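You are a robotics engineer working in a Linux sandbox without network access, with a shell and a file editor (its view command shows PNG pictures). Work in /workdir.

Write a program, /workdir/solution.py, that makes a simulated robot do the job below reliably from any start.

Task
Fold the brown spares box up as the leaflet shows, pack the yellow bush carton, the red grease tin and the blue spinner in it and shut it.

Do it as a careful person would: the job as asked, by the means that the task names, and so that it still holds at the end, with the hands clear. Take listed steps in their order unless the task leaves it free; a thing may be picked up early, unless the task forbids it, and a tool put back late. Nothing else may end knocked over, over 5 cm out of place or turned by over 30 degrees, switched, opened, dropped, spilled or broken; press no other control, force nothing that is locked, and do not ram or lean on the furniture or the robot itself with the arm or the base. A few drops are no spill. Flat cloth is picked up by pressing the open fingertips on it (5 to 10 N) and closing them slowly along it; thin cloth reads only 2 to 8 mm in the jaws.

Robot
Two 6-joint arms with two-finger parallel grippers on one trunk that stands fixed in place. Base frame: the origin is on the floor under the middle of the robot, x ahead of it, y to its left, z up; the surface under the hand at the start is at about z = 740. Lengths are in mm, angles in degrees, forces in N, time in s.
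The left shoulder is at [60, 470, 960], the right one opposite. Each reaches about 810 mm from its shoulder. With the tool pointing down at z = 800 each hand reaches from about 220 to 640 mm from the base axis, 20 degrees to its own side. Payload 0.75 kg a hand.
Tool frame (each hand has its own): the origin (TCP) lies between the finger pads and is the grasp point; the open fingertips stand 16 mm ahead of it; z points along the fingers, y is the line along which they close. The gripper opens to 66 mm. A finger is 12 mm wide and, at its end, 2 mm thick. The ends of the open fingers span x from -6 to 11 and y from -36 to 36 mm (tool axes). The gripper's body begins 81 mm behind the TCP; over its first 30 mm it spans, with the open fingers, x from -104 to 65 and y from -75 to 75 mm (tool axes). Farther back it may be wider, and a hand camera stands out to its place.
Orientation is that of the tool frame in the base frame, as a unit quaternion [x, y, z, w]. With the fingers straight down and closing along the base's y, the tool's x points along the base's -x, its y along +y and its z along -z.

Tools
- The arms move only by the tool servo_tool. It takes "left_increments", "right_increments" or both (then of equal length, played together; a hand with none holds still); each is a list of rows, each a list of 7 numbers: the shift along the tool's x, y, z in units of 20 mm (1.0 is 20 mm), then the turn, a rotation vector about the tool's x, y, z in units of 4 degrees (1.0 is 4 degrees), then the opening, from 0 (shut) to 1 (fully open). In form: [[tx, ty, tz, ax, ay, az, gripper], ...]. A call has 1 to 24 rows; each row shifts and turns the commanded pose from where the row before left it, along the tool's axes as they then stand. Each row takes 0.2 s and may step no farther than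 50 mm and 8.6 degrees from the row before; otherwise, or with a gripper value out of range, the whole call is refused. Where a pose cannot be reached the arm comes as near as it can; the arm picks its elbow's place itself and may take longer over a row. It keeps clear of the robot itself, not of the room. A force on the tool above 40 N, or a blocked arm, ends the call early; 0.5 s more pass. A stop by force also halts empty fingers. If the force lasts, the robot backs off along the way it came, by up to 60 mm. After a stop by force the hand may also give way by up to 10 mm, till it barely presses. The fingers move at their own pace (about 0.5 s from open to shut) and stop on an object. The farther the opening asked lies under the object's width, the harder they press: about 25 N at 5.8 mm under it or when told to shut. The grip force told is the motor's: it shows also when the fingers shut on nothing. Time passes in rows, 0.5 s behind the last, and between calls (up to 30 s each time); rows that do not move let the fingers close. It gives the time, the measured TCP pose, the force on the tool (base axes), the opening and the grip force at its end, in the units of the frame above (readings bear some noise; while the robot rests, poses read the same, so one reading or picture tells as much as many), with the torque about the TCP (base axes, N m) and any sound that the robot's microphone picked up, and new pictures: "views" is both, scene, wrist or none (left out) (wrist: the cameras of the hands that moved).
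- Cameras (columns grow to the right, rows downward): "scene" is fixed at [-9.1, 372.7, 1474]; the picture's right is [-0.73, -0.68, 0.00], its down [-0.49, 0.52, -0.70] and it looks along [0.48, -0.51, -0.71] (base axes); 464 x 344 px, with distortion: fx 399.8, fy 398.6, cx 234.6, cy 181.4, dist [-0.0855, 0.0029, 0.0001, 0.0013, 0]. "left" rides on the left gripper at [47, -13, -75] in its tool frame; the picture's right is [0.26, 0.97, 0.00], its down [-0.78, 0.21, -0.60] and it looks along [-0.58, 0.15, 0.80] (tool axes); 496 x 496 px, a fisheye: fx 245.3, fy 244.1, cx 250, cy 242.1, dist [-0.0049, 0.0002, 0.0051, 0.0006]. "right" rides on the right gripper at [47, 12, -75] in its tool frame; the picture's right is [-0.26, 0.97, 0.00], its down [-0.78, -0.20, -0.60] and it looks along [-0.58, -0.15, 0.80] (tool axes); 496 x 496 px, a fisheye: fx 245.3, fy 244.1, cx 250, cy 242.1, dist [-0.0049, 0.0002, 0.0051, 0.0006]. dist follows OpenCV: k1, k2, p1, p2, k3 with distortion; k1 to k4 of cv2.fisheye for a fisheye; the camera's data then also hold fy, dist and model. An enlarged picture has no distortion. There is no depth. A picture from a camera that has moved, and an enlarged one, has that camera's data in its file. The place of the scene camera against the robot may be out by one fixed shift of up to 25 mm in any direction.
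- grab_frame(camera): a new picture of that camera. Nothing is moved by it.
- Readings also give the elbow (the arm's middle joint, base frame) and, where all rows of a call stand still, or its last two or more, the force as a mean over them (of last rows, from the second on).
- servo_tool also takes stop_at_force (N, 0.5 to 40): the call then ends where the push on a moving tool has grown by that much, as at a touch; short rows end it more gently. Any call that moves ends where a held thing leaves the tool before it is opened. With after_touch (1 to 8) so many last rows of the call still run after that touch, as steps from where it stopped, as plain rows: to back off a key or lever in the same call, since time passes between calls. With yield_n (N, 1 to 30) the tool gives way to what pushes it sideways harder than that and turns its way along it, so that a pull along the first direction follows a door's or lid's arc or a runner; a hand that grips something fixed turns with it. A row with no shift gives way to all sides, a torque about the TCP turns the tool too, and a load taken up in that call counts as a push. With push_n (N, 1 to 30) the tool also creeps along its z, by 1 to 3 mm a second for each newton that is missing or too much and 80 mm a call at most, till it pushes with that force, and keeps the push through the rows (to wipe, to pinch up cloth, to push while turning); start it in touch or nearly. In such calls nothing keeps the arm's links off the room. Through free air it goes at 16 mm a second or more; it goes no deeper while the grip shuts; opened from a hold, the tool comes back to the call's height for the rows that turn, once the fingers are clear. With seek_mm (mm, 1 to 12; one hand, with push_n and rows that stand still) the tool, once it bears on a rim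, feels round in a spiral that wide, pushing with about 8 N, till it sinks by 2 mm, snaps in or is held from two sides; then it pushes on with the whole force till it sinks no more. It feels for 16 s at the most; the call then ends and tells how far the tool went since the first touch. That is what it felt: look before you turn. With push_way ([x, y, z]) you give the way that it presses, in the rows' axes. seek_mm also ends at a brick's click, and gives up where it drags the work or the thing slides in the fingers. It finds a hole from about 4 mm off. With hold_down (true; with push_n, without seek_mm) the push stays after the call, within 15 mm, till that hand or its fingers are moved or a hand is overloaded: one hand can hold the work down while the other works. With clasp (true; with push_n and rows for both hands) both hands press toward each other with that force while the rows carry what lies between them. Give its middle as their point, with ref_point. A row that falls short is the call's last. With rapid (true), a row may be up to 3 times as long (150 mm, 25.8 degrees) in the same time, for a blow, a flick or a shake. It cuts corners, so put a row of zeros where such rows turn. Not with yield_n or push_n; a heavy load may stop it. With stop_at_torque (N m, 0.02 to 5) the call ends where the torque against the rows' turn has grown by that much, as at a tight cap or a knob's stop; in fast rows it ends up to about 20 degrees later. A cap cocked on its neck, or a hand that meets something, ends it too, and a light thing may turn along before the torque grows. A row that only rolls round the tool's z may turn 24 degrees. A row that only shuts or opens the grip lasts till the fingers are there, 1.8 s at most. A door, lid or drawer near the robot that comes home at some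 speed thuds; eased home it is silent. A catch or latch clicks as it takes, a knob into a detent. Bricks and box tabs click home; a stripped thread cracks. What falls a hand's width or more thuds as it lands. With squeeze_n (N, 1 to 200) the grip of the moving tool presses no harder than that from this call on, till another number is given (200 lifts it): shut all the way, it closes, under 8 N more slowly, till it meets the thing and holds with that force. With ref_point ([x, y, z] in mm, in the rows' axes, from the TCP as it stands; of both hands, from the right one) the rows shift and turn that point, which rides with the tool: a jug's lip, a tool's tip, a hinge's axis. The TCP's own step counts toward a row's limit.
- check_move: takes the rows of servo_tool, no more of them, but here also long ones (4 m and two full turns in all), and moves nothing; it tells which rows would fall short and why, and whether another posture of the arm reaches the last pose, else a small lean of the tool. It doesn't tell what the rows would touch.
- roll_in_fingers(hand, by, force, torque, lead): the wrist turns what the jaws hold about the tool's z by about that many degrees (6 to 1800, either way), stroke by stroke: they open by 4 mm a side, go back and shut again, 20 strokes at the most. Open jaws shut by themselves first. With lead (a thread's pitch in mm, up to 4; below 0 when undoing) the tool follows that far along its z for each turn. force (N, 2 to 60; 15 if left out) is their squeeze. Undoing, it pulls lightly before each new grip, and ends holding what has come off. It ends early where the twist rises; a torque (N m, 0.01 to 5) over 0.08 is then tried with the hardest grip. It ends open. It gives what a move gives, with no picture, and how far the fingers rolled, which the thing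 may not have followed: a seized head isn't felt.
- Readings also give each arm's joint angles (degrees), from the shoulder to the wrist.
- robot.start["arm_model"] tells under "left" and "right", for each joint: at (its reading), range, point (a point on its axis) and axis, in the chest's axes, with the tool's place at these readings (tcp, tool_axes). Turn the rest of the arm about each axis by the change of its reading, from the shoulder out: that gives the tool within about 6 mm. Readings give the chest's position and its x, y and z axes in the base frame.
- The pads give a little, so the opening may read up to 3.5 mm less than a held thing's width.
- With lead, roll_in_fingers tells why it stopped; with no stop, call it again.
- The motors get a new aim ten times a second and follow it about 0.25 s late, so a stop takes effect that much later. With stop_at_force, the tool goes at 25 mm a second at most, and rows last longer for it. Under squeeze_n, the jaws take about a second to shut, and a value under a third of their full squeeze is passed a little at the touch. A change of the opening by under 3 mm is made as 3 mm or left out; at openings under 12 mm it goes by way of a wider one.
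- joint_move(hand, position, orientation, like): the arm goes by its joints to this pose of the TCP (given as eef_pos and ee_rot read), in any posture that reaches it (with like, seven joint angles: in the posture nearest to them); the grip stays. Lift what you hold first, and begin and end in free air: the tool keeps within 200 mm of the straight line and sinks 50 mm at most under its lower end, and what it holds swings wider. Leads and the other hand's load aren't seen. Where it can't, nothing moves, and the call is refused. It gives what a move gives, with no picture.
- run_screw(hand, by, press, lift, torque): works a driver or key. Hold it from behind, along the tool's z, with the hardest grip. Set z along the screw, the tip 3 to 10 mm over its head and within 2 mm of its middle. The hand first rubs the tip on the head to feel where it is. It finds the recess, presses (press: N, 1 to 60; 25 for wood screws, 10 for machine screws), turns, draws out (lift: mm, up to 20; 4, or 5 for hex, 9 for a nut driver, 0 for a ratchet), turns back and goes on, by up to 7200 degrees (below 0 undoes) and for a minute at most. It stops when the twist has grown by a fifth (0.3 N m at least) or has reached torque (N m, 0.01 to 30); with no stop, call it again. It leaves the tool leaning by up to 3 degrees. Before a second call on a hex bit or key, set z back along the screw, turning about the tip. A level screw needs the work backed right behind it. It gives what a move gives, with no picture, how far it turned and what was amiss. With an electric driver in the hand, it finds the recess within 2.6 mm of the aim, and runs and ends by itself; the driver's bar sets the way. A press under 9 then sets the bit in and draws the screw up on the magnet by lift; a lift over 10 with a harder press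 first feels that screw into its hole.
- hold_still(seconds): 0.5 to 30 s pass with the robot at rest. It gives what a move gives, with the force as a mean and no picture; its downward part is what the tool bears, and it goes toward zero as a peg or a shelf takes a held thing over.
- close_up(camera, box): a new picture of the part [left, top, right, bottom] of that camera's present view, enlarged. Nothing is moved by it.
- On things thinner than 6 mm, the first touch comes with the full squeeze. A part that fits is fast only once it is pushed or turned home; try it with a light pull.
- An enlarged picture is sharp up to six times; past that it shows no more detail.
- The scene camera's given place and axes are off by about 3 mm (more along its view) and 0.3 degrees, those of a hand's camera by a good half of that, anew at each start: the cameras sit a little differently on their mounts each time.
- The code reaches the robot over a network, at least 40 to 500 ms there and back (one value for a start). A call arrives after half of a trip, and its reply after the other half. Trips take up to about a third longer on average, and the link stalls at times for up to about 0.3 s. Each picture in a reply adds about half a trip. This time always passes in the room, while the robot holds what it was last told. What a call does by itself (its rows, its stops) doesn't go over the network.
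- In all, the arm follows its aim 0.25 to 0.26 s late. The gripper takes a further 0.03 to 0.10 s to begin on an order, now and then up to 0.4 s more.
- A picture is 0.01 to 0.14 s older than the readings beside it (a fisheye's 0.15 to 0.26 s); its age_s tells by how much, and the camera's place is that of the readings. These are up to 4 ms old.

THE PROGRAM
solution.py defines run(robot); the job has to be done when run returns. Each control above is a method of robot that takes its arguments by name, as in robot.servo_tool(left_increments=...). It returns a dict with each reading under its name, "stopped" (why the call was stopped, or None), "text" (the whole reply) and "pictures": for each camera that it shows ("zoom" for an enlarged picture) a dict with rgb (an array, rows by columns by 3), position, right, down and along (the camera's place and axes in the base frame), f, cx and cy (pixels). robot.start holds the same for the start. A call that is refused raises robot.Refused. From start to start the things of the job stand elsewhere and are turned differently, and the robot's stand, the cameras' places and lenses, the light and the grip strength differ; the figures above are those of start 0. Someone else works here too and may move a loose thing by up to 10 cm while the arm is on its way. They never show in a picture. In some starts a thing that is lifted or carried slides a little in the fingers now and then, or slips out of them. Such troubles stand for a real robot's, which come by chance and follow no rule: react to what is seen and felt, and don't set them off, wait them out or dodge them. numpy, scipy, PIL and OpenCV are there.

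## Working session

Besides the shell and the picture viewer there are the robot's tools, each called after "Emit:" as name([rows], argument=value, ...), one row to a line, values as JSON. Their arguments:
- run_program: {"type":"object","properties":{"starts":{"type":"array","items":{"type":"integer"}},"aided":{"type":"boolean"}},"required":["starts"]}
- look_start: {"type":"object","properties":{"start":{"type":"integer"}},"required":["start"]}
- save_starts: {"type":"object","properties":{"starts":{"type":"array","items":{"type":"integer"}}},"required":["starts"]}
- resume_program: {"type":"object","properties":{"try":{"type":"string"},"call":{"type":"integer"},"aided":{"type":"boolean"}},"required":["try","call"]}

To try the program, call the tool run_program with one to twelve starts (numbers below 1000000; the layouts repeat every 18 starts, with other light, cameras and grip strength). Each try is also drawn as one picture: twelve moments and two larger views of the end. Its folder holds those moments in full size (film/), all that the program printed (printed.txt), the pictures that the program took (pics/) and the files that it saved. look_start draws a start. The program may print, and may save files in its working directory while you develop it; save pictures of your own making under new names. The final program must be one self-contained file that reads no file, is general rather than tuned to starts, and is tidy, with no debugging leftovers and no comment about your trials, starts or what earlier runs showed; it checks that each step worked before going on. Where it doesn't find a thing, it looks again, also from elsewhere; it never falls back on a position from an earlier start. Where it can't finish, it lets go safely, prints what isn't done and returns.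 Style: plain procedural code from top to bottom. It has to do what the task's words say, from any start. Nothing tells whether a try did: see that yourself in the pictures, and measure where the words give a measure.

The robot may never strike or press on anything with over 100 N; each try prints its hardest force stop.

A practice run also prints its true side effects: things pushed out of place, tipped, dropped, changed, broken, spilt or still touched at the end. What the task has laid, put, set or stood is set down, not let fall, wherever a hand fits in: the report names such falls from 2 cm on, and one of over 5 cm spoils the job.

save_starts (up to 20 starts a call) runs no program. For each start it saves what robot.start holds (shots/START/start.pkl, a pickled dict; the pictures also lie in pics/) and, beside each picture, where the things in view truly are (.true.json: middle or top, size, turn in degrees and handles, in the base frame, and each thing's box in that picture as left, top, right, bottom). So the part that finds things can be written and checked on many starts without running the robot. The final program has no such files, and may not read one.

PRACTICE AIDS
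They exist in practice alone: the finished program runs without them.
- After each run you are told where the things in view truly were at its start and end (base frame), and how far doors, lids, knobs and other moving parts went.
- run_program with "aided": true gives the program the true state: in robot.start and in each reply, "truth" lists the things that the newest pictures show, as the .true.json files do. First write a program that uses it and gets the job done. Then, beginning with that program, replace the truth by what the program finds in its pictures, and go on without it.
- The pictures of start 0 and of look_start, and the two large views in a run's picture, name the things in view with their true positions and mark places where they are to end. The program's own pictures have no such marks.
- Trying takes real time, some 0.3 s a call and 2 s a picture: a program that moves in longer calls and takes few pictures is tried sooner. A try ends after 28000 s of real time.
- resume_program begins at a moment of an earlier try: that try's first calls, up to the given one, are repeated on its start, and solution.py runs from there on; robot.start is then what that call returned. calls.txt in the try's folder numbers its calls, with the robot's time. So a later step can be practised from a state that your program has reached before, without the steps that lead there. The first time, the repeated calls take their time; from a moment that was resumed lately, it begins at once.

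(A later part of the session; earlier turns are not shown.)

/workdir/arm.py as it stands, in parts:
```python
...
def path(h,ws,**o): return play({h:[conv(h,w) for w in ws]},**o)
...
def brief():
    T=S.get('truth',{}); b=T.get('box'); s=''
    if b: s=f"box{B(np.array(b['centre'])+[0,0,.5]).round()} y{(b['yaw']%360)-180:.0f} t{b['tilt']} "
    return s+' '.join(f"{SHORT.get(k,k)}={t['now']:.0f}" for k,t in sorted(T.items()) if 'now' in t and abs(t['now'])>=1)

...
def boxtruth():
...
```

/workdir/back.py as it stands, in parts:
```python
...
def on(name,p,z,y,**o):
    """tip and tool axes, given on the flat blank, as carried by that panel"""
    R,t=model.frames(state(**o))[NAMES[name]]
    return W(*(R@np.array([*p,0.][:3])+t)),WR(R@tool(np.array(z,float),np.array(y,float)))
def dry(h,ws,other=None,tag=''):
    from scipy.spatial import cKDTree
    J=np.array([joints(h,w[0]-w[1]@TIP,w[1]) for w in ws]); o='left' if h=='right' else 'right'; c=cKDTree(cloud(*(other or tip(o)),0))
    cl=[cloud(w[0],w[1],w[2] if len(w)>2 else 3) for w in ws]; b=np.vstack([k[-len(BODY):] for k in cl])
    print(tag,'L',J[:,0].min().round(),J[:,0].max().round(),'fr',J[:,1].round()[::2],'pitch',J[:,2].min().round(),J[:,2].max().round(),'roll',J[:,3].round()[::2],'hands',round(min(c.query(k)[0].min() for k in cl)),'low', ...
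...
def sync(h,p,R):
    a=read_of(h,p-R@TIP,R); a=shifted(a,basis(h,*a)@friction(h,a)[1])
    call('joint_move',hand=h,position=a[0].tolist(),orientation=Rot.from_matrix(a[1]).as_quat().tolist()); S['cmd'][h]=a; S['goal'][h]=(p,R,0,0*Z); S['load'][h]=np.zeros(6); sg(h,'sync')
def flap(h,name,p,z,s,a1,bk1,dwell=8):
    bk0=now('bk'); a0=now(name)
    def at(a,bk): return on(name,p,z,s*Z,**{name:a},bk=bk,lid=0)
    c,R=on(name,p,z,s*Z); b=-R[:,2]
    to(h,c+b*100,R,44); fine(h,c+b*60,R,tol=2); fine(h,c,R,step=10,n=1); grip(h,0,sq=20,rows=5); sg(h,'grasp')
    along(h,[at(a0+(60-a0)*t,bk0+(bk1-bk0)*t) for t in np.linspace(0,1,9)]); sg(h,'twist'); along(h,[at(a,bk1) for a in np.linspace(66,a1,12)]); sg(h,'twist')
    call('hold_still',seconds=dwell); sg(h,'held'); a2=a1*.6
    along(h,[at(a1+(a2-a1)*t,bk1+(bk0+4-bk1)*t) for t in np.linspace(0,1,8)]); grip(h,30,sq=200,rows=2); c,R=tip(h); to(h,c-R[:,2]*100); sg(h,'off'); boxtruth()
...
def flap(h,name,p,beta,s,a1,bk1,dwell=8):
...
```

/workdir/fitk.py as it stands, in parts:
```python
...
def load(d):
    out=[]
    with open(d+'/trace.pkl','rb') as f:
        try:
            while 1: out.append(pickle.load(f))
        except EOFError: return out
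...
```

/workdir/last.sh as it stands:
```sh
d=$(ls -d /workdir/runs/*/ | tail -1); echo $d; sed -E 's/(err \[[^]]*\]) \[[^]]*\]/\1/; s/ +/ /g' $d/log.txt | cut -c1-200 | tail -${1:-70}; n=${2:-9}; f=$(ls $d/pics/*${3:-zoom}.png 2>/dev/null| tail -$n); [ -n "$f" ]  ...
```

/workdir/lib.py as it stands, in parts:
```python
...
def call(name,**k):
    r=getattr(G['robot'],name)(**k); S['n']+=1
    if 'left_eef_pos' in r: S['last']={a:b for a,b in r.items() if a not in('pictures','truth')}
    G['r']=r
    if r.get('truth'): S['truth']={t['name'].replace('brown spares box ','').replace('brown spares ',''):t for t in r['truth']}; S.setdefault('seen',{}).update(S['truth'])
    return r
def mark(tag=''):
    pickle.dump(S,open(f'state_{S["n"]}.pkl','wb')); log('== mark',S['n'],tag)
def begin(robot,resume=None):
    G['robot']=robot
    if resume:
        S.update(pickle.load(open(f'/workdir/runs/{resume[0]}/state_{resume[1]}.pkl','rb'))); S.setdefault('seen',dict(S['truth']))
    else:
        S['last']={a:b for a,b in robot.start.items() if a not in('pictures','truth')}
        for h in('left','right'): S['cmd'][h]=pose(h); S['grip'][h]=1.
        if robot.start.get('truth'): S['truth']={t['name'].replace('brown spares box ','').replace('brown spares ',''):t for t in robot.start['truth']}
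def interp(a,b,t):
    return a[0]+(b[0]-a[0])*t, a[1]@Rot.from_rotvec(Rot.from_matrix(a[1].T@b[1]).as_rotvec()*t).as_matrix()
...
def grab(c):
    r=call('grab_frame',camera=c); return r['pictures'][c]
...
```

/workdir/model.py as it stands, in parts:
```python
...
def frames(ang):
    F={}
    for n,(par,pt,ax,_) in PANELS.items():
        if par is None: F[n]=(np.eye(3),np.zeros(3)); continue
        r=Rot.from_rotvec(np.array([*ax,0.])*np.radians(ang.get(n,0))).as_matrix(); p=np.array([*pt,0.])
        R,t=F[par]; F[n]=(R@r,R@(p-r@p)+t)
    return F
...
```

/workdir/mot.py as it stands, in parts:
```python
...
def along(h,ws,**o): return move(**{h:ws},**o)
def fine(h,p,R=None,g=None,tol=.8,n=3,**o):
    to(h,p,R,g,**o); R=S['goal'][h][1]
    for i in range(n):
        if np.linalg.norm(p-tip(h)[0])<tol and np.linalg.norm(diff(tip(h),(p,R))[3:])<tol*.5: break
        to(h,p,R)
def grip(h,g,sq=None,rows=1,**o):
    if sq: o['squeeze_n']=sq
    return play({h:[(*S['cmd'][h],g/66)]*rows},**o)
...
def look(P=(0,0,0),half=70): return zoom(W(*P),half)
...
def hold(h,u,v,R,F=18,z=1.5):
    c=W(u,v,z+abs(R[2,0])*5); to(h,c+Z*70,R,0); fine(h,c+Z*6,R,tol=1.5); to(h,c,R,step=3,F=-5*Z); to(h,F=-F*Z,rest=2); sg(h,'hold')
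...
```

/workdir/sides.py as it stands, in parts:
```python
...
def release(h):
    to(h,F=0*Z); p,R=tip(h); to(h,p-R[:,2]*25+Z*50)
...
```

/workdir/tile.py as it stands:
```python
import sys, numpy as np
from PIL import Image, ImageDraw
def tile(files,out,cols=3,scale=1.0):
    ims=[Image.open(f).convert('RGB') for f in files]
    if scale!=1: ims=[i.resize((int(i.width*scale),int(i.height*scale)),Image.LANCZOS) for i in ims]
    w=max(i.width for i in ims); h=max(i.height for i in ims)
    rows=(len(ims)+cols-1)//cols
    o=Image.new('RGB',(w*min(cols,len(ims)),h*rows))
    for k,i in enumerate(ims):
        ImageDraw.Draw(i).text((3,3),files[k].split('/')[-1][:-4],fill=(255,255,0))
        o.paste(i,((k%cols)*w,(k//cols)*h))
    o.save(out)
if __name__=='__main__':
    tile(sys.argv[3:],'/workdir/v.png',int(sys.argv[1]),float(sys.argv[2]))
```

```bash
cd /workdir && ./last.sh 80 | sed -E 's/ (fw|in|top|eFB|eNB|eNF|eFF|sN|sF)=[-0-9]+//g'
```

```text
/workdir/runs/075_start11/
352 l [-1. 20.7 2.3] err [-0.1 0. -0.1] F [-2. 3. 26.] g 0.0 20.1 | box[0. 0. 0.] y2 t0 bk=38 tk=1
353 sync r [ 107.7 -322.7 188. ] err [-2.3 -1.2 2.4] F [-11. 0. 1.] g 60.0 0.0 | box[0. 0. 0.] y2 t0 bk=38 tk=1
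356 astride r [ 108.9 -227.2 110.5] err [-1.1 0.1 -0.8] F [-10. -2. 3.] g 44.0 0.1 | box[0. 0. 0.] y2 t0 tk=1
360 grasp r [ 110.3 -202.5 137.8] err [ 0.3 -0.6 0.3] F [-7. -1. -0.] g 1.9 25.8 | box[0. 0. 0.] y2 t0 bk=50 tk=1
361 twist r [ 95.3 -181.2 155.6] err [ 1.5 -0.9 0. ] F [18. 8. 1.] g 2.0 25.9 | box[0. 0. 0.] y2 t0 wF=57 lid=1 tk=1
362 twist r [ 55.1 -183.4 153.8] err [-1.5 -0.6 0.3] F [11. 6. -2.] g 2.0 26.0 | box[0. 0. 0.] y2 t0 wF=127 lid=2 tk=1
363 held r [ 54.5 -183.3 154.3] err [-2.1 -0.5 0.8] F [ 8. 6. -3.] g 2.0 26.0 | box[0. 0. 0.] y2 t0 wF=128 lid=2 tk=1
366 off r [ 94. -235.8 239.2] err [ 2.1 -1.5 -0.1] F [ 1. 0. -7.] g 29.9 0.0 | box[ 0. -1. 0.] y2 t0 bk=38 wF=76 tk=1
== mark 367 
369 beside r [ 121.9 -212.5 101.5] err [-0.1 1.5 -0.7] F [-10. -2. 4.] g 55.8 0.1 | box[-0. -0. 0.] y2 t0 bk=38 wF=76
370 push r [ 99.3 -212.4 104.9] err [-0.7 -0.2 0.3] F [ 9. 2. -5.] g 55.8 0.0 | box[-0. -0. 0.] y2 t0 wF=76 tk=1
371 push r [ 85.5 -213.4 106.2] err [ 2.5 -2.4 -0. ] F [14. 1. -5.] g 50.5 0.1 | box[-0. -0. 0.] y2 t0 wF=94 tk=1
372 push r [ 71.4 -213.7 108.1] err [ 5.4 -3.3 1.1] F [15. 2. -5.] g 39.5 0.0 | box[-0. -0. 0.] y2 t0 wF=113 tk=2
373 pinch r [ 69.6 -215.4 106.4] err [ 3.6 -4.7 -0.1] F [10. 1. -0.] g 17.4 5.4 | box[-1. -0. 0.] y1 t0 wF=129 lid=-4 tk=-2
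374 held r [ 67.7 -216. 106. ] err [ 1.7 -5.4 -0.6] F [ 7. -1. -0.] g 17.3 4.6 | box[-1. -0. 0.] y1 t0 wF=129 lid=-4 tk=-2
376 off r [ 65.4 -296.2 193.7] err [-0.6 -0.3 1.4] F [ 0. -0. -7.] g 62.0 0.0 | box[-1. -0. 0.] y1 t0 bk=39 wF=77
== mark 377 
378 sync r [-109.8 -320.8 186.3] err [ 0.2 -0.2 -0.6] F [ 7. -1. -0.] g 62.0 0.0 | box[ 0. -0. 0.] y1 t0 bk=39
381 astride r [-110.3 -228.2 111.6] err [-0.3 -1.4 -0.4] F [-5. -2. 3.] g 44.0 0.0 | box[ 0. -0. 0.] y1 t0 lid=-1
384 grasp r [-109.7 -175.3 156.2] err [0.3 1. 0.7] F [-3. -5. 2.] g 1.9 26.1 | box[ 0. -0. 0.] y1 t0 bk=59
385 twist r [ -95.3 -152.5 169.3] err [-1.6 -0.6 -0.3] F [-6. -7. -2.] g 2.0 26.2 | box[ 0. -0. 0.] y1 t0 lid=2 wN=57
386 twist r [ -58.7 -153.6 168.6] err [-2.1 1.1 0.7] F [-8. -5. -0.] g 2.0 25.9 | box[ 0. -0. 0.] y1 t0 lid=1 wN=128
387 held r [ -58. -153.5 168.5] err [-1.4 1.2 0.6] F [-6. -4. 0.] g 2.0 25.8 | box[ 0. -0. 0.] y1 t0 lid=1 wN=129
390 off r [ -94.2 -233.9 241.2] err [-1.7 -1.7 1.2] F [ 0. 1. -7.] g 29.9 0.2 | box[ 0. -0. 0.] y1 t0 bk=39 wN=76
== mark 390 
393 beside r [-121.1 -214.2 102.7] err [ 0.9 -0.5 -0. ] F [-6. -2. 3.] g 55.5 0.0 | box[-0. 0. 0.] y1 t0 wN=76
394 push r [-101.2 -213.3 104.8] err [-1.2 -1.5 -0.3] F [-9. -2. 3.] g 55.5 0.1 | box[-0. 0. 0.] y1 t0 wN=81
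395 push r [ -86.4 -210.7 106.3] err [-3.4 -0.1 -0.3] F [-10. -1. 1.] g 51.6 0.3 | box[-0. 0. 0.] y1 t0 wN=105
396 push r [ -71.7 -212.1 106.2] err [-5.7 -2.2 -1.2] F [-14. -8. 5.] g 39.9 0.0 | box[3. 0. 0.] y3 t0 tk=1 wN=113
397 pinch r [ -68.3 -212.6 104.7] err [-2.3 -2.3 -2.3] F [-13. -9. 7.] g 17.2 4.0 | box[3. 1. 0.] y4 t0 lid=-6 tk=-2 wN=128
398 held r [ -65.3 -211.9 105.4] err [ 0.7 -1.6 -1.6] F [-9. -6. 4.] g 17.2 4.7 | box[4. 1. 0.] y4 t0 lid=-6 tk=-2 wN=129
400 off r [ -66.4 -296.6 192.6] err [-0.4 -1.5 -0.5] F [ 0. 1. -7.] g 62.1 0.0 | box[4. 1. 0.] y4 t0 bk=39 tk=-2 wN=76
== mark 401 
402 sync r [ -2.1 -368.3 224. ] err [-2.1 0.3 1.2] F [-8. 3. -2.] g 62.1 0.1 | box[0. 0. 0.] y4 t0 bk=39 tk=-2
407 astride r [ -1.9 -273.7 148.7] err [-1.9 -0.4 -1.2] F [-0. -1. 4.] g 44.1 0.1 | box[0. 0. 0.] y4 t0 bk=39 tk=-2
411 grasp r [ 0.2 -265.1 159.6] err [ 0.2 -0.2 -0.2] F [-7. -0. 1.] g 1.9 26.4 | box[0. 0. 0.] y4 t0 bk=42 tk=-1
412 twist r [ -0.4 -241.1 168.2] err [-0.4 -0.4 0.2] F [-9. -8. -1.] g 2.0 25.8 | box[0. 0. 0.] y4 t0 wF=77 lid=2 tk=58
413 twist r [ -0.8 -226.2 158.7] err [-0.8 0. -0.3] F [-11. -12. 1.] g 1.9 26.0 | box[0. 0. 0.] y4 t0 wF=77 lid=2 tk=99 wN=76
414 held r [ -0.3 -225.8 158.9] err [-0.3 0.4 -0. ] F [ -8. -10. 1.] g 1.9 25.5 | box[0. 0. 0.] y4 t0 wF=77 lid=2 tk=99 wN=76
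417 off r [ -1.4 -206.5 271.9] err [-0.7 0.3 -0.6] F [-11. -10. -6.] g 29.9 0.0 | box[0. 0. 0.] y4 t0 bk=40 tk=58
== mark 417 
419 beside r [ -1.1 -277.6 158.6] err [-1.1 -0.9 -1.3] F [ 2. -0. 4.] g 56.9 0.0 | box[0. 0. 0.] y4 t0 bk=40 tk=58
420 push r [ -2.4 -248.3 138.1] err [-2.4 -0.4 -1.7] F [ 1. -0. 4.] g 56.9 0.1 | box[0. 0. 0.] y4 t0 bk=49 tk=58
421 push r [ 1.6 -247.8 136.9] err [ 1.6 -12.7 5.1] F [-17. -18. 16.] g 50.7 1.5 | box[0. 1. 0.] y5 t0 wF=77 tk=58
 >> 422 stopped in row 6 (right hand): the force on the tool passed its limit at 40 N (the readings are from after the stop); the commanded pose is now the measured one
423 push r [ 11.4 -251.5 134. ] err [ 11.4 -27. 9.8] F [ 6. -0. -0.] g 42.8 0.0 | box[3. 2. 0.] y7 t0 bk=46 tk=58
424 pinch r [ 11.3 -237.6 127.1] err [ 11.3 -12.8 3.3] F [-3. -7. 6.] g 16.5 0.0 | box[2. 3. 0.] y7 t0 bk=82 lid=-50 tk=58
425 held r [ 8.5 -233.4 126.2] err [ 8.5 -8.6 2.4] F [-2. -5. 5.] g 16.4 0.1 | box[2. 3. 0.] y6 t0 bk=87 lid=-56 tk=58
427 off r [ -2.1 -290.5 197.5] err [-2.1 0.3 -0.2] F [ 0. 1. -7.] g 62.4 0.1 | box[2. 3. 0.] y6 t0 bk=32 tk=58
== mark 428 
```

```bash
cd /workdir && cat > solution.py <<'E'
import sys; sys.path.insert(0,'/workdir')
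from back import *
@guarded
def run(robot):
    begin(robot,('075_start11',367)); G['strict']=0; boxtruth(); h='right'; s=1; su=1
    def at(p,top,g): return (*on('lid',(*p,top-g/2),Y,s*Z,bk=38),g)
    P=[(su*122,-350),(su*122,-250),(su*100,-250),(su*83,-250),(su*66,-250)]
    ws=[at(p,t,g) for p,t,g in zip(P,(29,29,32,31,27),(56,56,56,50,40))]
    to(h,*ws[0]); fine(h,*ws[1],tol=2); sg(h,'beside')
    for w in ws[2:]: to(h,*w,step=6); sg(h,'push')
    grab('right')
    for g in(16,10,5,0):
        to(h,*at((56,-250),g-1.5,g),step=3,rest=3); sg(h,'pinch'); grab('right'); grab('scene'); log(brief())
E
```

```text
(no output)
```

Emit:
resume_program(try="075_start11", call=367, aided=true)

```text
start 11: the program ran to its end; ended at 897 s after 21 calls; force stops 0; side effects: spares box is still touched; spares box lid is still touched; spares box left dust is still touched; picture: runs/076_start11/film.png
truly, at the start (base frame, mm): brown spares box middle [402.0, -103.0, 749.0], turned -180.0 degrees; yellow bush carton middle [435.0, 186.0, 758.0], turned -17.0 degrees; brown spares box inside top [402.0, -105.0, 751.0], turned -180.0 degrees; red grease tin middle [329.0, 254.0, 755.0], turned -84.0 degrees; blue spinner middle [360.0, 171.0, 758.0], turned -111.0 degrees; brown spares box right side middle [295.0, -103.0, 749.0], turned to -0.0 degrees (shut 90.0, open 0.0); black work board middle [402.0, -150.0, 744.0], turned -90.0 degrees; brown spares box right front ear middle [295.0, 9.0, 749.0], turned to -0.0 degrees (shut 90.0, open 0.0); brown spares box front wall middle [402.0, 9.0, 749.0], turned to -0.0 degrees (shut 90.0, open 0.0); brown spares box right back ear middle [295.0, -215.0, 749.0], turned to 0.0 degrees (shut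 90.0, open 0.0); brown spares box back wall middle [402.0, -216.0, 749.0], turned to -0.0 degrees (shut 90.0, open 0.0); brown spares box wall top middle [402.0, 38.0, 749.0], turned to 0.0 degrees (shut 90.0, open 0.0); brown spares box left side middle [509.0, -103.0, 749.0], turned to -0.0 degrees (shut 90.0, open 0.0); brown spares box inner wall middle [402.0, 66.0, 749.0], turned to 0.0 degrees (shut 90.0, open 0.0); brown spares box left front ear middle [509.0, 9.0, 749.0], turned to -0.0 degrees (shut 90.0, open 0.0); purple plug middle [493.0, 341.0, 746.0], turned 90.0 degrees
truly, at the end (base frame, mm): brown spares box middle [393.0, 1.0, 749.0], turned 180.0 degrees; yellow bush carton middle [296.0, 444.0, 750.0], turned -90.0 degrees; brown spares box inside top [393.0, 0.0, 751.0], turned 180.0 degrees; red grease tin middle [297.0, 372.0, 750.0], turned -80.0 degrees; blue spinner middle [298.0, 288.0, 750.0], turned -109.0 degrees; brown spares box left lid wing middle [449.0, -195.0, 831.0], turned to 172.0 degrees (shut 90.0, open 0.0); brown spares box inner wall middle [393.0, 81.0, 776.0], turned to 99.1 degrees (shut 90.0, open 0.0); brown spares box front wall middle [393.0, 88.0, 775.0], turned to 89.5 degrees (shut 90.0, open 0.0); brown spares box wall top middle [393.0, 85.0, 801.0], turned to 80.0 degrees (shut 90.0, open 0.0); brown spares box left front ear middle [445.0, 84.0, 774.0], turned to 89.6 degrees (shut 90.0, open 0.0); brown spares box right front ear middle [341.0, 85.0, 775.0], turned to 89.6 degrees (shut 90.0, open 0.0); brown spares box left side middle [474.0, 1.0, 775.0], turned to 91.5 degrees (shut 90.0, open 0.0); brown spares box right side middle [311.0, 2.0, 775.0], turned to 89.5 degrees (shut 90.0, open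 0.0); brown spares box lid middle [392.0, -193.0, 826.0], turned to -1.5 degrees (shut 90.0, open 0.0); brown spares box lid flap middle [392.0, -277.0, 885.0], turned to -1.5 degrees (shut 90.0, open 0.0); brown spares box left back ear middle [445.0, -83.0, 774.0], turned to 89.0 degrees (shut 90.0, open 0.0)
truly, parts that move: brown spares box right side turns from 90 (shut) to 0 (open) degrees: -0 at the start, -0 to 89.6 on the way, 89.5 at the end; brown spares box right front ear turns from 90 (shut) to 0 (open) degrees: -0 at the start, -0 to 89.6 on the way, 89.6 at the end; brown spares box front wall turns from 90 (shut) to 0 (open) degrees: -0 at the start, -0 to 89.5 on the way, 89.5 at the end; brown spares box right back ear turns from 90 (shut) to 0 (open) degrees: 0 at the start, 0 to 87.5 on the way, 87.5 at the end; brown spares box back wall turns from 90 (shut) to 0 (open) degrees: -0 at the start, -0 to 49.8 on the way, 38.5 at the end; brown spares box wall top turns from 90 (shut) to 0 (open) degrees: 0 at the start, 0 to 80 on the way, 80 at the end; brown spares box left side turns from 90 (shut) to 0 (open) degrees: -0 at the start, -0 to 91.5 on the way, 91.5 at the end; brown spares box inner wall turns from 90 (shut) to 0 (open) degrees: 0 at the start, 0 to 99.1 on the way, 99.1 at the end
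```

```bash
cd /workdir && ./last.sh 80 6 right | sed -E 's/ (fw|in|top|eFB|eNB|eNF|eFF|sN|sF)=[-0-9]+//g'
```

```text
/workdir/runs/076_start11/
370 beside r [ 123.6 -214.9 101.3] err [1.6 0.1 0.2] F [14. 3. -5.] g 55.8 0.0 | box[-0. -0. 0.] y2 t0 bk=38 wF=76
371 push r [ 99.7 -213.1 103.2] err [-0.3 0. -0.3] F [13. 2. -5.] g 55.8 0.1 | box[-0. -0. 0.] y2 t0 wF=76 tk=1
372 push r [ 84.9 -214.4 104.7] err [ 1.9 -2.5 -0.4] F [15. 2. -6.] g 50.5 0.0 | box[-0. -0. 0.] y2 t0 wF=95 tk=1
373 push r [ 71.4 -214.5 107. ] err [ 5.4 -3.2 1.1] F [15. 2. -5.] g 39.5 0.0 | box[-0. -0. 0.] y2 t0 wF=114 tk=2
375 pinch r [ 63. -218.2 106.3] err [ 7. -6.1 1.4] F [17. 1. 0.] g 17.5 5.4 | box[-2. -1. 0.] y0 t0 wF=130 lid=-5 tk=-2
box[-2. -1. 0.] y0 t0 wF=130 lid=-5 tk=-2
378 pinch r [ 61.6 -225.9 96.3] err [ 5.6 -7.1 0.2] F [ 4. -0. 3.] g 11.4 7.5 | box[-3. -1. 0.] y0 t0 wF=141 lid=-5 tk=-2
box[-3. -1. 0.] y0 t0 wF=141 lid=-5 tk=-2
 >> 381 stopped in row 6 (right hand): the held thing left the tool; the commanded pose is now the measured one
383 pinch r [ 60.6 -227.6 93.8] err [ 4.6 -7.2 0.1] F [-8. -5. 5.] g 6.3 5.8 | box[-3. -1. 0.] y0 t0 wF=158 lid=-3 tk=-2
box[-3. -1. 0.] y0 t0 wF=158 lid=-3 tk=-2
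386 pinch r [ 60.8 -225.4 96.5] err [ 4.8 -5.8 1.8] F [ 1. -3. -5.] g 3.4 17.6 | box[-3. -1. 0.] y0 t0 wF=172 lid=-2 tk=-2
box[-3. -1. 0.] y0 t0 wF=172 lid=-2 tk=-2
```

View /workdir/v.png

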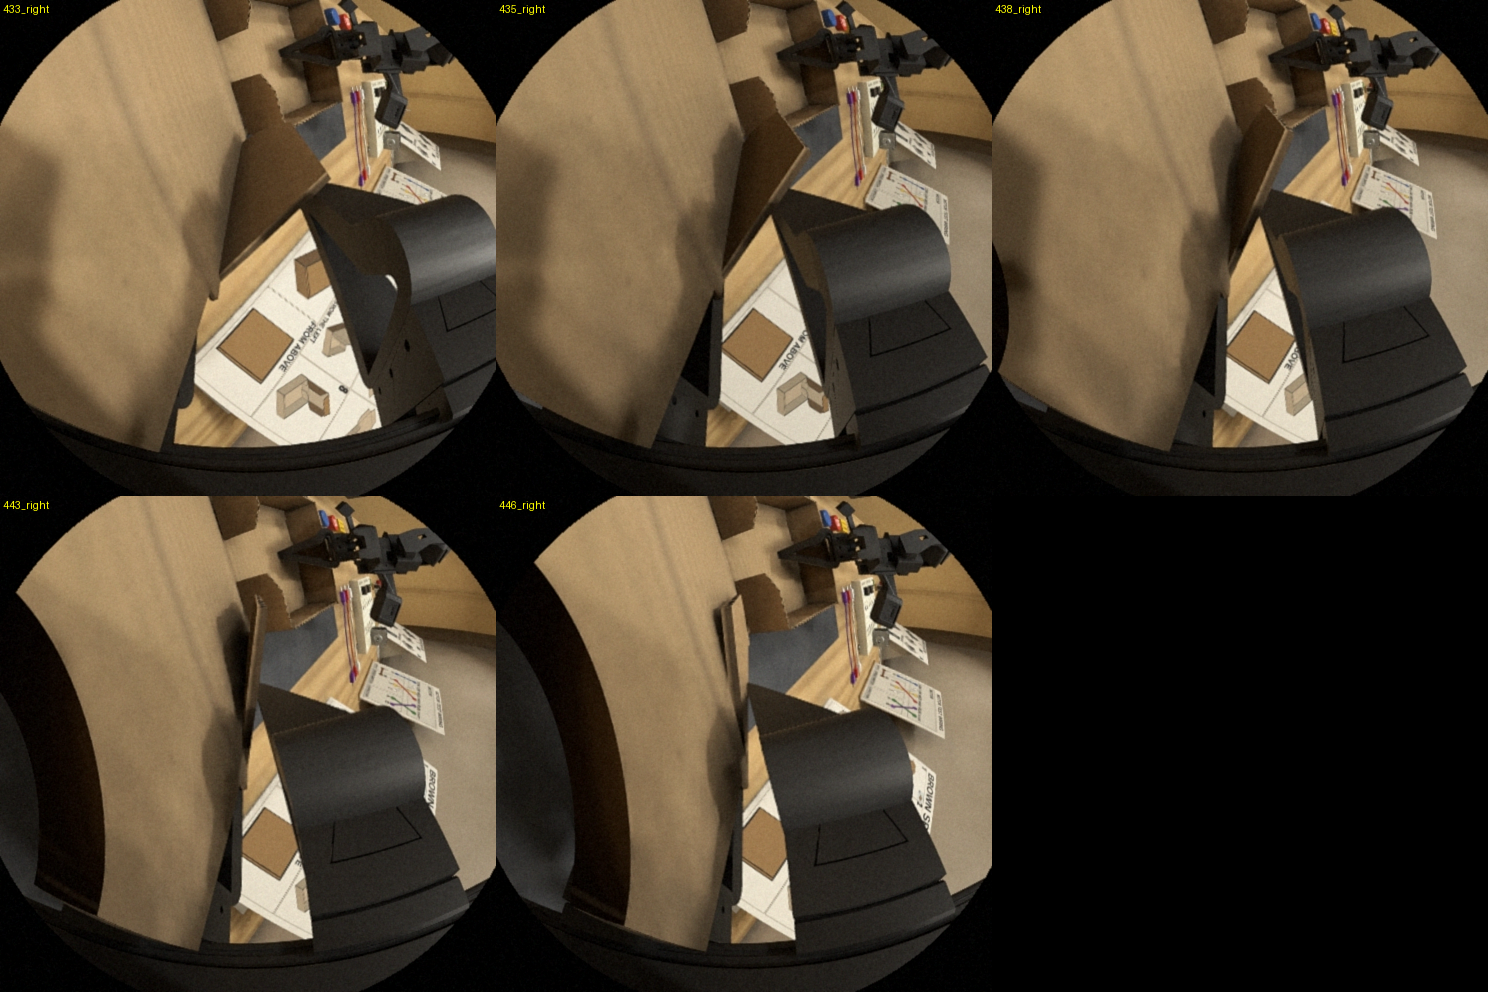

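```bash
cd /workdir && python3 - <<'E'
import sys; sys.path.insert(0,'/workdir')
from back import *
st0=pickle.load(open('shots/11/start.pkl','rb')); m=st0['arm_model']['right']
print([j['range'] for j in (m['joints'] if 'joints' in m else m)] if isinstance(m,(list,dict)) and 'joints' in m else m)
S.update(pickle.load(open('/workdir/runs/075_start11/state_401.pkl','rb')))
for bk in(40,25):
  for b in(0,15,30):
    dry('right',[on('tk',(0,-328),(sin(b),cos(b),0),Z,tk=a,bk=40+(bk-40)*a/135) for a in np.linspace(0,135,9)],None,f'tk bk{bk} b{b}')
E
```

```text
{'at': [53.45, 23.35, 0.0, 68.31, 0.03, 89.23, 53.24], 'range': [[-175.0, 175.0], [-104.0, 70.0], [0.0, 0.0], [2.0, 178.0], [-175.0, 175.0], [-105.0, 126.0], [-175.0, 175.0]], 'point': [[60.0, -470.0, -48.1], [60.0, -470.0, 0.0], [60.0, -470.0, 0.0], [163.4, -330.6, 251.8], [282.4, -170.0, 246.0], [342.0, -89.7, 243.1], [341.0, -91.0, 138.4]], 'axis': [[0.0, 0.0, 1.0], [-0.8033, 0.5956, 0.0], [0.0, 0.0, 0.0], [-0.8033, 0.5956, 0.0], [0.5953, 0.8029, -0.029], [-0.8033, 0.5956, 0.0005], [-0.0097, -0.0121, -0.9999]], 'slides': [False, False, False, False, False, False, False], 'tcp': [340.1, -92.1, 43.4], 'tool_axes': [[-1.0, -0.0028, 0.0089], [-0.0029, 0.9999, -0.0121], [-0.0089, -0.0121, -0.9999]]}
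tk bk40 b0 L 383.0 579.0 fr [ 58.  18. -14. -35. -60.] pitch 60.0 131.0 roll [-32.  10.  39.  45.  37.] hands 1 low 76.0
tk bk40 b15 L 328.0 539.0 fr [ 72.  14. -24. -43. -62.] pitch 41.0 118.0 roll [-43.  15.  47.  51.  43.] hands 2 low 75.0
tk bk40 b30 L 275.0 493.0 fr [ 99.  -0. -40. -53. -68.] pitch 21.0 106.0 roll [-64.  31.  62.  59.  49.] hands 13 low 73.0
tk bk25 b0 L 383.0 545.0 fr [ 58.  23.  -9. -29. -45.] pitch 59.0 114.0 roll [-32.   4.  33.  47.  49.] hands 12 low 64.0
tk bk25 b15 L 328.0 504.0 fr [ 72.  23. -20. -39. -52.] pitch 39.0 102.0 roll [-43.   6.  44.  55.  54.] hands 12 low 60.0
tk bk25 b30 L 275.0 457.0 fr [ 99.  17. -39. -52. -62.] pitch 17.0 91.0 roll [-64.  14.  63.  66.  62.] hands 51 low 55.0
```

```bash
cd /workdir && cat >> back.py <<'E'
def flatten(h,name,s,g1=6,dwell=10):
    bk=now('bk')
    def at(p,top,g): return (*on('lid',(*p,top-g/2),Y,s*Z,bk=bk,lid=0),g)
    if name=='tk': ws=[at((0,v),t,g) for v,t,g in((-375,31,56),(-322,31,56),(-300,33,56),(-286,31,40),(-270,27,29),(-256,22,24))]; end=(0,-256)
    else: su=1 if name=='wF' else -1; ws=[at((su*u,v),t,g) for u,v,t,g in((122,-350,31,56),(116,-250,31,56),(100,-250,33,56),(86,-250,32,46),(76,-250,25,30),(66,-250,12,14))]; end=(su*60,-250)
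    to(h,*ws[0]); fine(h,*ws[1],tol=2); sg(h,'beside')
    for w in ws[2:]: to(h,*w,step=6); sg(h,'push')
    to(h,*at(end,g1-1.5,g1),step=3,rest=3); sg(h,'pinch'); call('hold_still',seconds=dwell); sg(h,'held')
    to(h,*at(end,52,62),step=6); to(h,*at((end[0],-375),52,62)); sg(h,'off'); boxtruth()
def tuck(h='right',a1=132,dwell=8):
    bk0=now('bk'); a0=now('tk')
    def at(a,bk): return on('tk',(0,-328),(sin(15),cos(15),0),Z,tk=a,bk=bk,lid=0)
    c,R=at(a0,bk0); b=-R[:,2]; sync(h,c+b*90,R)
    to(h,c+b*60,R,44); fine(h,c+b*30,R,tol=2); to(h,c,R,step=15); grip(h,0,sq=20,rows=4); sg(h,'grasp')
    along(h,[at(a,bk0) for a in np.linspace(a0,80,12)]); sg(h,'twist'); along(h,[at(80+(a1-80)*t,bk0+(26-bk0)*t) for t in np.linspace(0,1,9)]); sg(h,'twist')
    call('hold_still',seconds=dwell); sg(h,'held'); a2=a1*.6
    along(h,[at(a1+(a2-a1)*t,26+(bk0+4-26)*t) for t in np.linspace(0,1,8)]); grip(h,30,sq=200,rows=2); c,R=tip(h); to(h,c-R[:,2]*50); sg(h,'off'); boxtruth()
def ridge():
    release('left'); hold('left',0,85,WR(rot(X,-35)@DOWN),24,z=53); boxtruth()
def shut(h='right',s=135):
    def at(bk,lid,off=2,f=1):
        R,t=model.frames({'back':bk,'lid':lid})['lid']; l=np.interp(bk+lid,[40,90,180],[50,50,32])
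        return W(*(R@np.array([0,-138-s,-off])+t)),WR(rot(X,l)@rot(Z,0)@DOWN),0,WR(R@Z*f)
    bk0=now('bk')
    def low(bk,off):
        c=at(bk,0,off); return c[0],WR(rot(X,np.interp(bk,[40,90],[105,65]))@DOWN),0,c[3]
    c,R=low(bk0,25)[:2]; sync(h,c+WR(-Y*70),R); to(h,c,R,0); sg(h,'behind')
    along(h,[low(b,2) for b in np.linspace(bk0,88,9)]); sg(h,'up'); mark()
    for A in((8,16,26,36),(46,56,64),(70,74),(78,),(82,),(86,),(90,)):
        along(h,[at(90,l,f=1.5) for l in A]); sg(h,'over')
    look((0,0,40),50); mark()
    for F in(8,16,24): to(h,F=-F*Z,rest=3); sg(h,f'press{F}')
    to(h,F=0*Z); to(h,tip(h)[0]+Z*30,step=5); sg(h,'lifted'); to(h,W(0,-100,230)); sg(h,'off'); look((0,0,40),50)
E
cat > solution.py <<'E'
import sys; sys.path.insert(0,'/workdir')
from back import *
@guarded
def run(robot):
    begin(robot,('075_start11',367)); G['strict']=0; boxtruth(); h='right'
    flatten(h,'wF',1); mark()
    flap(h,'wN',(-110,-266),22,1,130,60); flatten(h,'wN',1); ridge(); mark()
    tuck(); mark(); flatten(h,'tk',1,g1=3); look((0,-200,100)); mark()
E
```

```text
(no output)
```

Emit:
resume_program(try="075_start11", call=367, aided=true)

```text
start 11: the program ran to its end; ended at 1049 s after 66 calls; force stops 0; side effects: spares box roll is still touched; picture: runs/077_start11/film.png
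truly, at the start (base frame, mm): brown spares box middle [402.0, -103.0, 749.0], turned -180.0 degrees; yellow bush carton middle [435.0, 186.0, 758.0], turned -17.0 degrees; brown spares box inside top [402.0, -105.0, 751.0], turned -180.0 degrees; red grease tin middle [329.0, 254.0, 755.0], turned -84.0 degrees; blue spinner middle [360.0, 171.0, 758.0], turned -111.0 degrees; brown spares box right side middle [295.0, -103.0, 749.0], turned to -0.0 degrees (shut 90.0, open 0.0); black work board middle [402.0, -150.0, 744.0], turned -90.0 degrees; brown spares box right front ear middle [295.0, 9.0, 749.0], turned to -0.0 degrees (shut 90.0, open 0.0); brown spares box front wall middle [402.0, 9.0, 749.0], turned to -0.0 degrees (shut 90.0, open 0.0); brown spares box right back ear middle [295.0, -215.0, 749.0], turned to 0.0 degrees (shut 90.0, open 0.0); brown spares box back wall middle [402.0, -216.0, 749.0], turned to -0.0 degrees (shut 90.0, open 0.0); brown spares box wall top middle [402.0, 38.0, 749.0], turned to 0.0 degrees (shut 90.0, open 0.0); brown spares box left side middle [509.0, -103.0, 749.0], turned to -0.0 degrees (shut 90.0, open 0.0); brown spares box inner wall middle [402.0, 66.0, 749.0], turned to 0.0 degrees (shut 90.0, open 0.0); brown spares box left front ear middle [509.0, 9.0, 749.0], turned to -0.0 degrees (shut 90.0, open 0.0); purple plug middle [493.0, 341.0, 746.0], turned 90.0 degrees
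truly, at the end (base frame, mm): brown spares box middle [399.0, 1.0, 749.0], turned -177.0 degrees; brown spares box inside top [399.0, -1.0, 751.0], turned -177.0 degrees; red grease tin middle [297.0, 372.0, 750.0], turned -80.0 degrees; blue spinner middle [298.0, 288.0, 750.0], turned -109.0 degrees; brown spares box wall top middle [396.0, 83.0, 800.0], turned to 91.4 degrees (shut 90.0, open 0.0); brown spares box front wall middle [395.0, 87.0, 775.0], turned to 90.5 degrees (shut 90.0, open 0.0); brown spares box inner wall middle [396.0, 80.0, 775.0], turned to 87.8 degrees (shut 90.0, open 0.0); brown spares box right front ear middle [343.0, 82.0, 775.0], turned to 90.1 degrees (shut 90.0, open 0.0); brown spares box lid flap middle [410.0, -242.0, 903.0], turned to 78.0 degrees (shut 90.0, open 0.0); brown spares box left side middle [480.0, 5.0, 775.0], turned to 91.4 degrees (shut 90.0, open 0.0); brown spares box right side middle [318.0, -3.0, 775.0], turned to 89.5 degrees (shut 90.0, open 0.0); brown spares box lid middle [408.0, -188.0, 833.0], turned to -0.0 degrees (shut 90.0, open 0.0); brown spares box left back ear middle [455.0, -80.0, 774.0], turned to 88.9 degrees (shut 90.0, open 0.0); brown spares box right back ear middle [350.0, -86.0, 775.0], turned to 87.4 degrees (shut 90.0, open 0.0); brown spares box left lid wing middle [489.0, -175.0, 850.0], turned to 75.5 degrees (shut 90.0, open 0.0); brown spares box right lid wing middle [326.0, -182.0, 850.0], turned to 77.4 degrees (shut 90.0, open 0.0)
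truly, parts that move: brown spares box right side turns from 90 (shut) to 0 (open) degrees: -0 at the start, -0 to 89.6 on the way, 89.5 at the end; brown spares box right front ear turns from 90 (shut) to 0 (open) degrees: -0 at the start, -0 to 90.1 on the way, 90.1 at the end; brown spares box front wall turns from 90 (shut) to 0 (open) degrees: -0 at the start, -0 to 90.6 on the way, 90.5 at the end; brown spares box right back ear turns from 90 (shut) to 0 (open) degrees: 0 at the start, 0 to 87.5 on the way, 87.4 at the end; brown spares box back wall turns from 90 (shut) to 0 (open) degrees: -0 at the start, -0 to 59.4 on the way, 45.6 at the end; brown spares box wall top turns from 90 (shut) to 0 (open) degrees: 0 at the start, 0 to 91.4 on the way, 91.4 at the end; brown spares box left side turns from 90 (shut) to 0 (open) degrees: -0 at the start, -0 to 91.5 on the way, 91.4 at the end; brown spares box inner wall turns from 90 (shut) to 0 (open) degrees: 0 at the start, 0 to 99.1 on the way, 87.8 at the end
```

```bash
cd /workdir && ./last.sh 80 | sed -E 's/ (fw|in|top|eFB|eNB|eNF|eFF|sN|sF)=[-0-9]+//g'
```

```text
/workdir/runs/077_start11/
370 beside r [ 116.2 -212.7 104.2] err [ 0.2 -0.1 0. ] F [11. 3. -5.] g 55.8 0.0 | box[-0. -0. 0.] y2 t0 bk=38 wF=76 tk=1
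371 push r [ 99.4 -211.7 105.7] err [-0.6 -0.3 -0. ] F [13. 2. -5.] g 55.8 0.1 | box[-0. -0. 0.] y2 t0 bk=38 wF=76 tk=1
372 push r [ 87.5 -211.1 108.3] err [ 1.5 -2.3 -0.5] F [15. 2. -6.] g 45.8 0.0 | box[-0. -0. 0.] y2 t0 bk=38 wF=91 tk=1
373 push r [ 81.4 -212. 109.8] err [ 5.4 -3.8 0.2] F [17. 3. -7.] g 30.4 0.4 | box[-0. -0. 0.] y1 t0 bk=37 wF=98 tk=1
374 push r [ 73.5 -216.2 108.7] err [ 7.5 -4.9 3. ] F [18. 2. -4.] g 15.7 3.6 | box[-3. -1. 0.] y0 t0 bk=39 wF=107 lid=-1 tk=1
375 pinch r [ 67.6 -219.8 106.7] err [ 7.6 -6.2 3.7] F [15. 1. -5.] g 8.0 6.6 | box[-4. -2. 0.] y-1 t0 bk=41 wF=116 lid=-4 tk=1
376 held r [ 65.2 -219.9 107.4] err [ 5.2 -6.3 4.4] F [11. -0. -4.] g 7.7 5.8 | box[-5. -2. 0.] y-2 t0 bk=41 wF=116 lid=-4 tk=1
378 off r [ 58.4 -299.7 197.3] err [-1.6 -0.5 1.3] F [ 1. 0. -6.] g 61.7 0.1 | box[-5. -2. 0.] y-2 t0 bk=38 wF=76
== mark 378 
379 sync r [-109.3 -321. 186.3] err [ 0.7 -0.1 -0.1] F [ 7. -2. -1.] g 61.7 0.0 | box[-0. 0. 0.] y-2 t0 bk=38
382 astride r [-109.8 -228.9 110.5] err [ 0.2 -1.9 -1.2] F [-6. -4. 3.] g 43.7 0.0 | box[-0. 0. 0.] y-2 t0 bk=38
385 grasp r [-110.3 -174.8 156.1] err [-0.3 1.4 0.6] F [ 1. 2. -1.] g 2.0 26.1 | box[-0. 0. 0.] y-2 t0 bk=59 lid=1
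386 twist r [ -95.7 -152.5 168.7] err [-1.9 -0.6 -0.8] F [-5. -6. -2.] g 2.0 26.1 | box[-0. 0. 0.] y-2 t0 bk=59 lid=2 wN=58
387 twist r [ -57.7 -154.1 167.6] err [-1.1 0.5 -0.3] F [-7. -6. -1.] g 2.0 25.2 | box[-0. 0. 0.] y-2 t0 bk=58 lid=2 wN=128
388 held r [ -57.3 -154. 167.6] err [-0.7 0.7 -0.3] F [-5. -4. 0.] g 2.0 26.6 | box[1. 0. 0.] y-2 t0 bk=58 lid=2 wN=129
391 off r [ -92.5 -234. 237.4] err [ 0.7 -1.5 -1.4] F [ 0. 2. -6.] g 29.9 0.0 | box[1. 0. 0.] y-2 t0 bk=39 wN=76
394 beside r [-115.4 -212.7 104. ] err [ 0.6 -0.5 -0.6] F [ 6. 1. -5.] g 55.8 0.1 | box[0. 0. 0.] y-2 t0 bk=39 wN=76
395 push r [-101.7 -211.9 105.1] err [-1.7 -0.9 -1. ] F [-7. -2. 3.] g 55.8 0.2 | box[0. 0. 0.] y-2 t0 bk=39 wN=80
396 push r [ -90.9 -208.7 107.6] err [-4.9 -0.2 -1.6] F [-9. -1. 3.] g 45.8 0.1 | box[0. 0. 0.] y-2 t0 bk=38 wN=97
397 push r [ -85.7 -208.6 107.1] err [-9.7 -0.7 -2.9] F [-14. -7. 6.] g 30.8 0.7 | box[0. 0. 0.] y-1 t0 bk=36 wN=106
398 push r [ -78.5 -211.9 102.2] err [-12.5 -0.9 -3.9] F [-17. -10. 8.] g 15.9 4.1 | box[2. 1. 0.] y0 t0 bk=39 lid=-3 wN=119
399 pinch r [ -69.1 -214.5 99.6] err [-9.1 -1.3 -3.8] F [-16. -9. 6.] g 7.5 6.7 | box[4. 2. 0.] y2 t0 bk=43 lid=-8 wN=130
400 held r [ -64. -213.8 100.9] err [-4. -0.6 -2.5] F [-11. -6. 4.] g 7.4 7.0 | box[6. 2. 0.] y2 t0 bk=43 lid=-8 wN=130
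402 off r [ -60.9 -298.3 195.9] err [-0.9 0.2 -0.8] F [ 0. 1. -8.] g 61.5 0.1 | box[6. 2. 0.] y3 t0 bk=38 wN=77
411 hold l [ 1.8 81.4 53.2] err [ 0.2 -0.7 -0.7] F [-3. 5. 26.] g 0.0 20.4 | box[-0. -0. 0.] y3 t0 bk=38 lid=-1 wN=77
== mark 411 
412 sync r [ -27.9 -343.3 203.8] err [-4.6 0.8 0.2] F [-8. 1. 1.] g 61.5 0.0 | box[-0. -0. 0.] y3 t0 bk=38 lid=-1 wN=77
416 grasp r [ -0.8 -275.8 149.2] err [-0.8 -0.2 -1. ] F [-8. -1. 2.] g 1.9 25.3 | box[-0. -0. 0.] y3 t0 wF=76 lid=-1 wN=77
417 twist r [ -0.7 -242.2 157.4] err [-0.7 -0.7 0.2] F [ -8. -10. 1.] g 2.0 25.7 | box[-0. -0. 0.] y3 t0 wF=76 lid=2 tk=78 wN=77
418 twist r [ -1. -254.6 105.1] err [-1. -0.3 1. ] F [ -8. -11. 4.] g 1.9 26.0 | box[ 1. -0. 0.] y3 t0 bk=26 wF=76 tk=131 wN=77
419 held r [ -0.1 -254.2 105.3] err [-0.1 0.1 1.2] F [-6. -9. 4.] g 1.9 26.0 | box[ 1. -0. 0.] y3 t0 bk=26 wF=76 tk=132 wN=77
422 off r [ -13.6 -205.2 206.6] err [-1. 0.6 -2.8] F [-0. -1. -6.] g 29.9 0.1 | box[ 1. -1. 0.] y3 t0 wF=76 tk=78 wN=77
== mark 422 
424 beside r [ -1.5 -296.5 106.8] err [-1.5 -0.4 -0.6] F [ 1. -0. 3.] g 55.9 0.0 | box[-0. -0. 0.] y3 t0 wF=76 tk=78 wN=77
425 push r [ -1.8 -275.4 98.3] err [-1.8 0.1 -1.1] F [-0. -1. 5.] g 55.9 0.1 | box[-0. -0. 0.] y3 t0 wF=76 tk=78 wN=77
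426 push r [ -0.3 -261.2 97.7] err [-0.3 -0.9 -0.9] F [-5. -1. 3.] g 40.1 0.1 | box[-0. -0. 0.] y3 t0 wF=76 tk=78 wN=77
427 push r [ -0.2 -244.7 91.5] err [-0.2 0.6 -1.3] F [-7. -2. 4.] g 29.1 0.1 | box[-0. -0. 0.] y3 t0 bk=39 wF=76 tk=78 wN=77
428 push r [ 0.2 -233.9 84.1] err [ 0.2 -0. -0.2] F [-6. -2. 5.] g 23.1 0.0 | box[-0. -0. 0.] y3 t0 bk=39 wF=76 tk=78 wN=77
429 pinch r [ 0.7 -238.6 75.5] err [ 0.7 -0.3 0.1] F [-7. -0. 4.] g 3.0 0.1 | box[-0. -0. 0.] y3 t0 bk=39 wF=76 tk=78 wN=77
430 held r [ 1.6 -238.9 75.5] err [ 1.6 -0.6 0.1] F [-5. -0. 3.] g 3.0 0.1 | box[-0. -0. 0.] y3 t0 bk=39 wF=76 tk=78 wN=77
432 off r [ -1.8 -337. 147. ] err [-1.8 -1.5 -0.1] F [-0. 1. -8.] g 62.4 0.1 | box[-0. -0. 0.] y3 t0 wF=76 tk=78 wN=77
== mark 433 
```

```bash
cd /workdir && cat >> back.py <<'E'
_bt=boxtruth
def boxtruth():
    _bt(); T=S['truth']
    if 'back wall' not in T:
        for k in('lid flap','right lid wing','left lid wing','lid'):
            if k in T:
                p=B(np.array(T[k]['pivot'],float)); S['seen']['back wall']=dict(S['seen']['back wall'],now=np.degrees(np.arctan2(p[2],-86.5-p[1]))); break
def clamp(h,name,g1=6,dwell=10,v=-258):
    bk=now('bk'); su=1 if name=='wF' else -1
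    def at(t,gam,open_=0,xb=-17,v=v):
        c=np.array([sin(gam),cos(gam)]); s=np.array([cos(gam),-sin(gam)]); E=42.5*np.array([cos(t),sin(t)])+1.5*np.array([sin(t),-cos(t)])
        b=np.array([xb,-1.5])+s*8*min(1,gam/10); g=(E-b)@c if t<180 else g1; m=b+c*g/2
        return (*on('lid',(su*(77.5+m[0]),v,m[1]),Y,np.array([su*c[0],0,c[1]]),bk=bk,lid=0),g+open_)
    t0=now(name); w=at(t0,26,17); sync(h,w[0]-w[1][:,2]*120,w[1]); to(h,*at(t0,26,17,v=v-100)); fine(h,*at(t0,26,17,v=v-45),tol=1.5); fine(h,*w,step=15,n=1); sg(h,'astride')
    to(h,*at(t0,26,0),rest=2); sg(h,'touch')
    for T in(((85,19),(95,11)),((105,4),(115,0))):
        along(h,[at(t,gam,-3) for t,gam in T],turn=3); sg(h,'roll')
    to(h,*at(180,0),rest=4); sg(h,'pinch'); call('hold_still',seconds=dwell); sg(h,'held')
    along(h,[at(115,0,3),at(95,11,14),at(90,14,18,v=-375)]); sg(h,'off'); boxtruth()
E
cat > solution.py <<'E'
import sys; sys.path.insert(0,'/workdir')
from back import *
import back
@guarded
def run(robot):
    begin(robot,('075_start11',367)); G['strict']=0; boxtruth(); h='right'
    clamp(h,'wF'); mark()
    flap(h,'wN',(-110,-266),22,1,130,60); clamp(h,'wN'); ridge(); mark()
    tuck(); mark(); flatten(h,'tk',1,g1=3); look((0,-200,100)); mark()
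E
```

```text
(no output)
```

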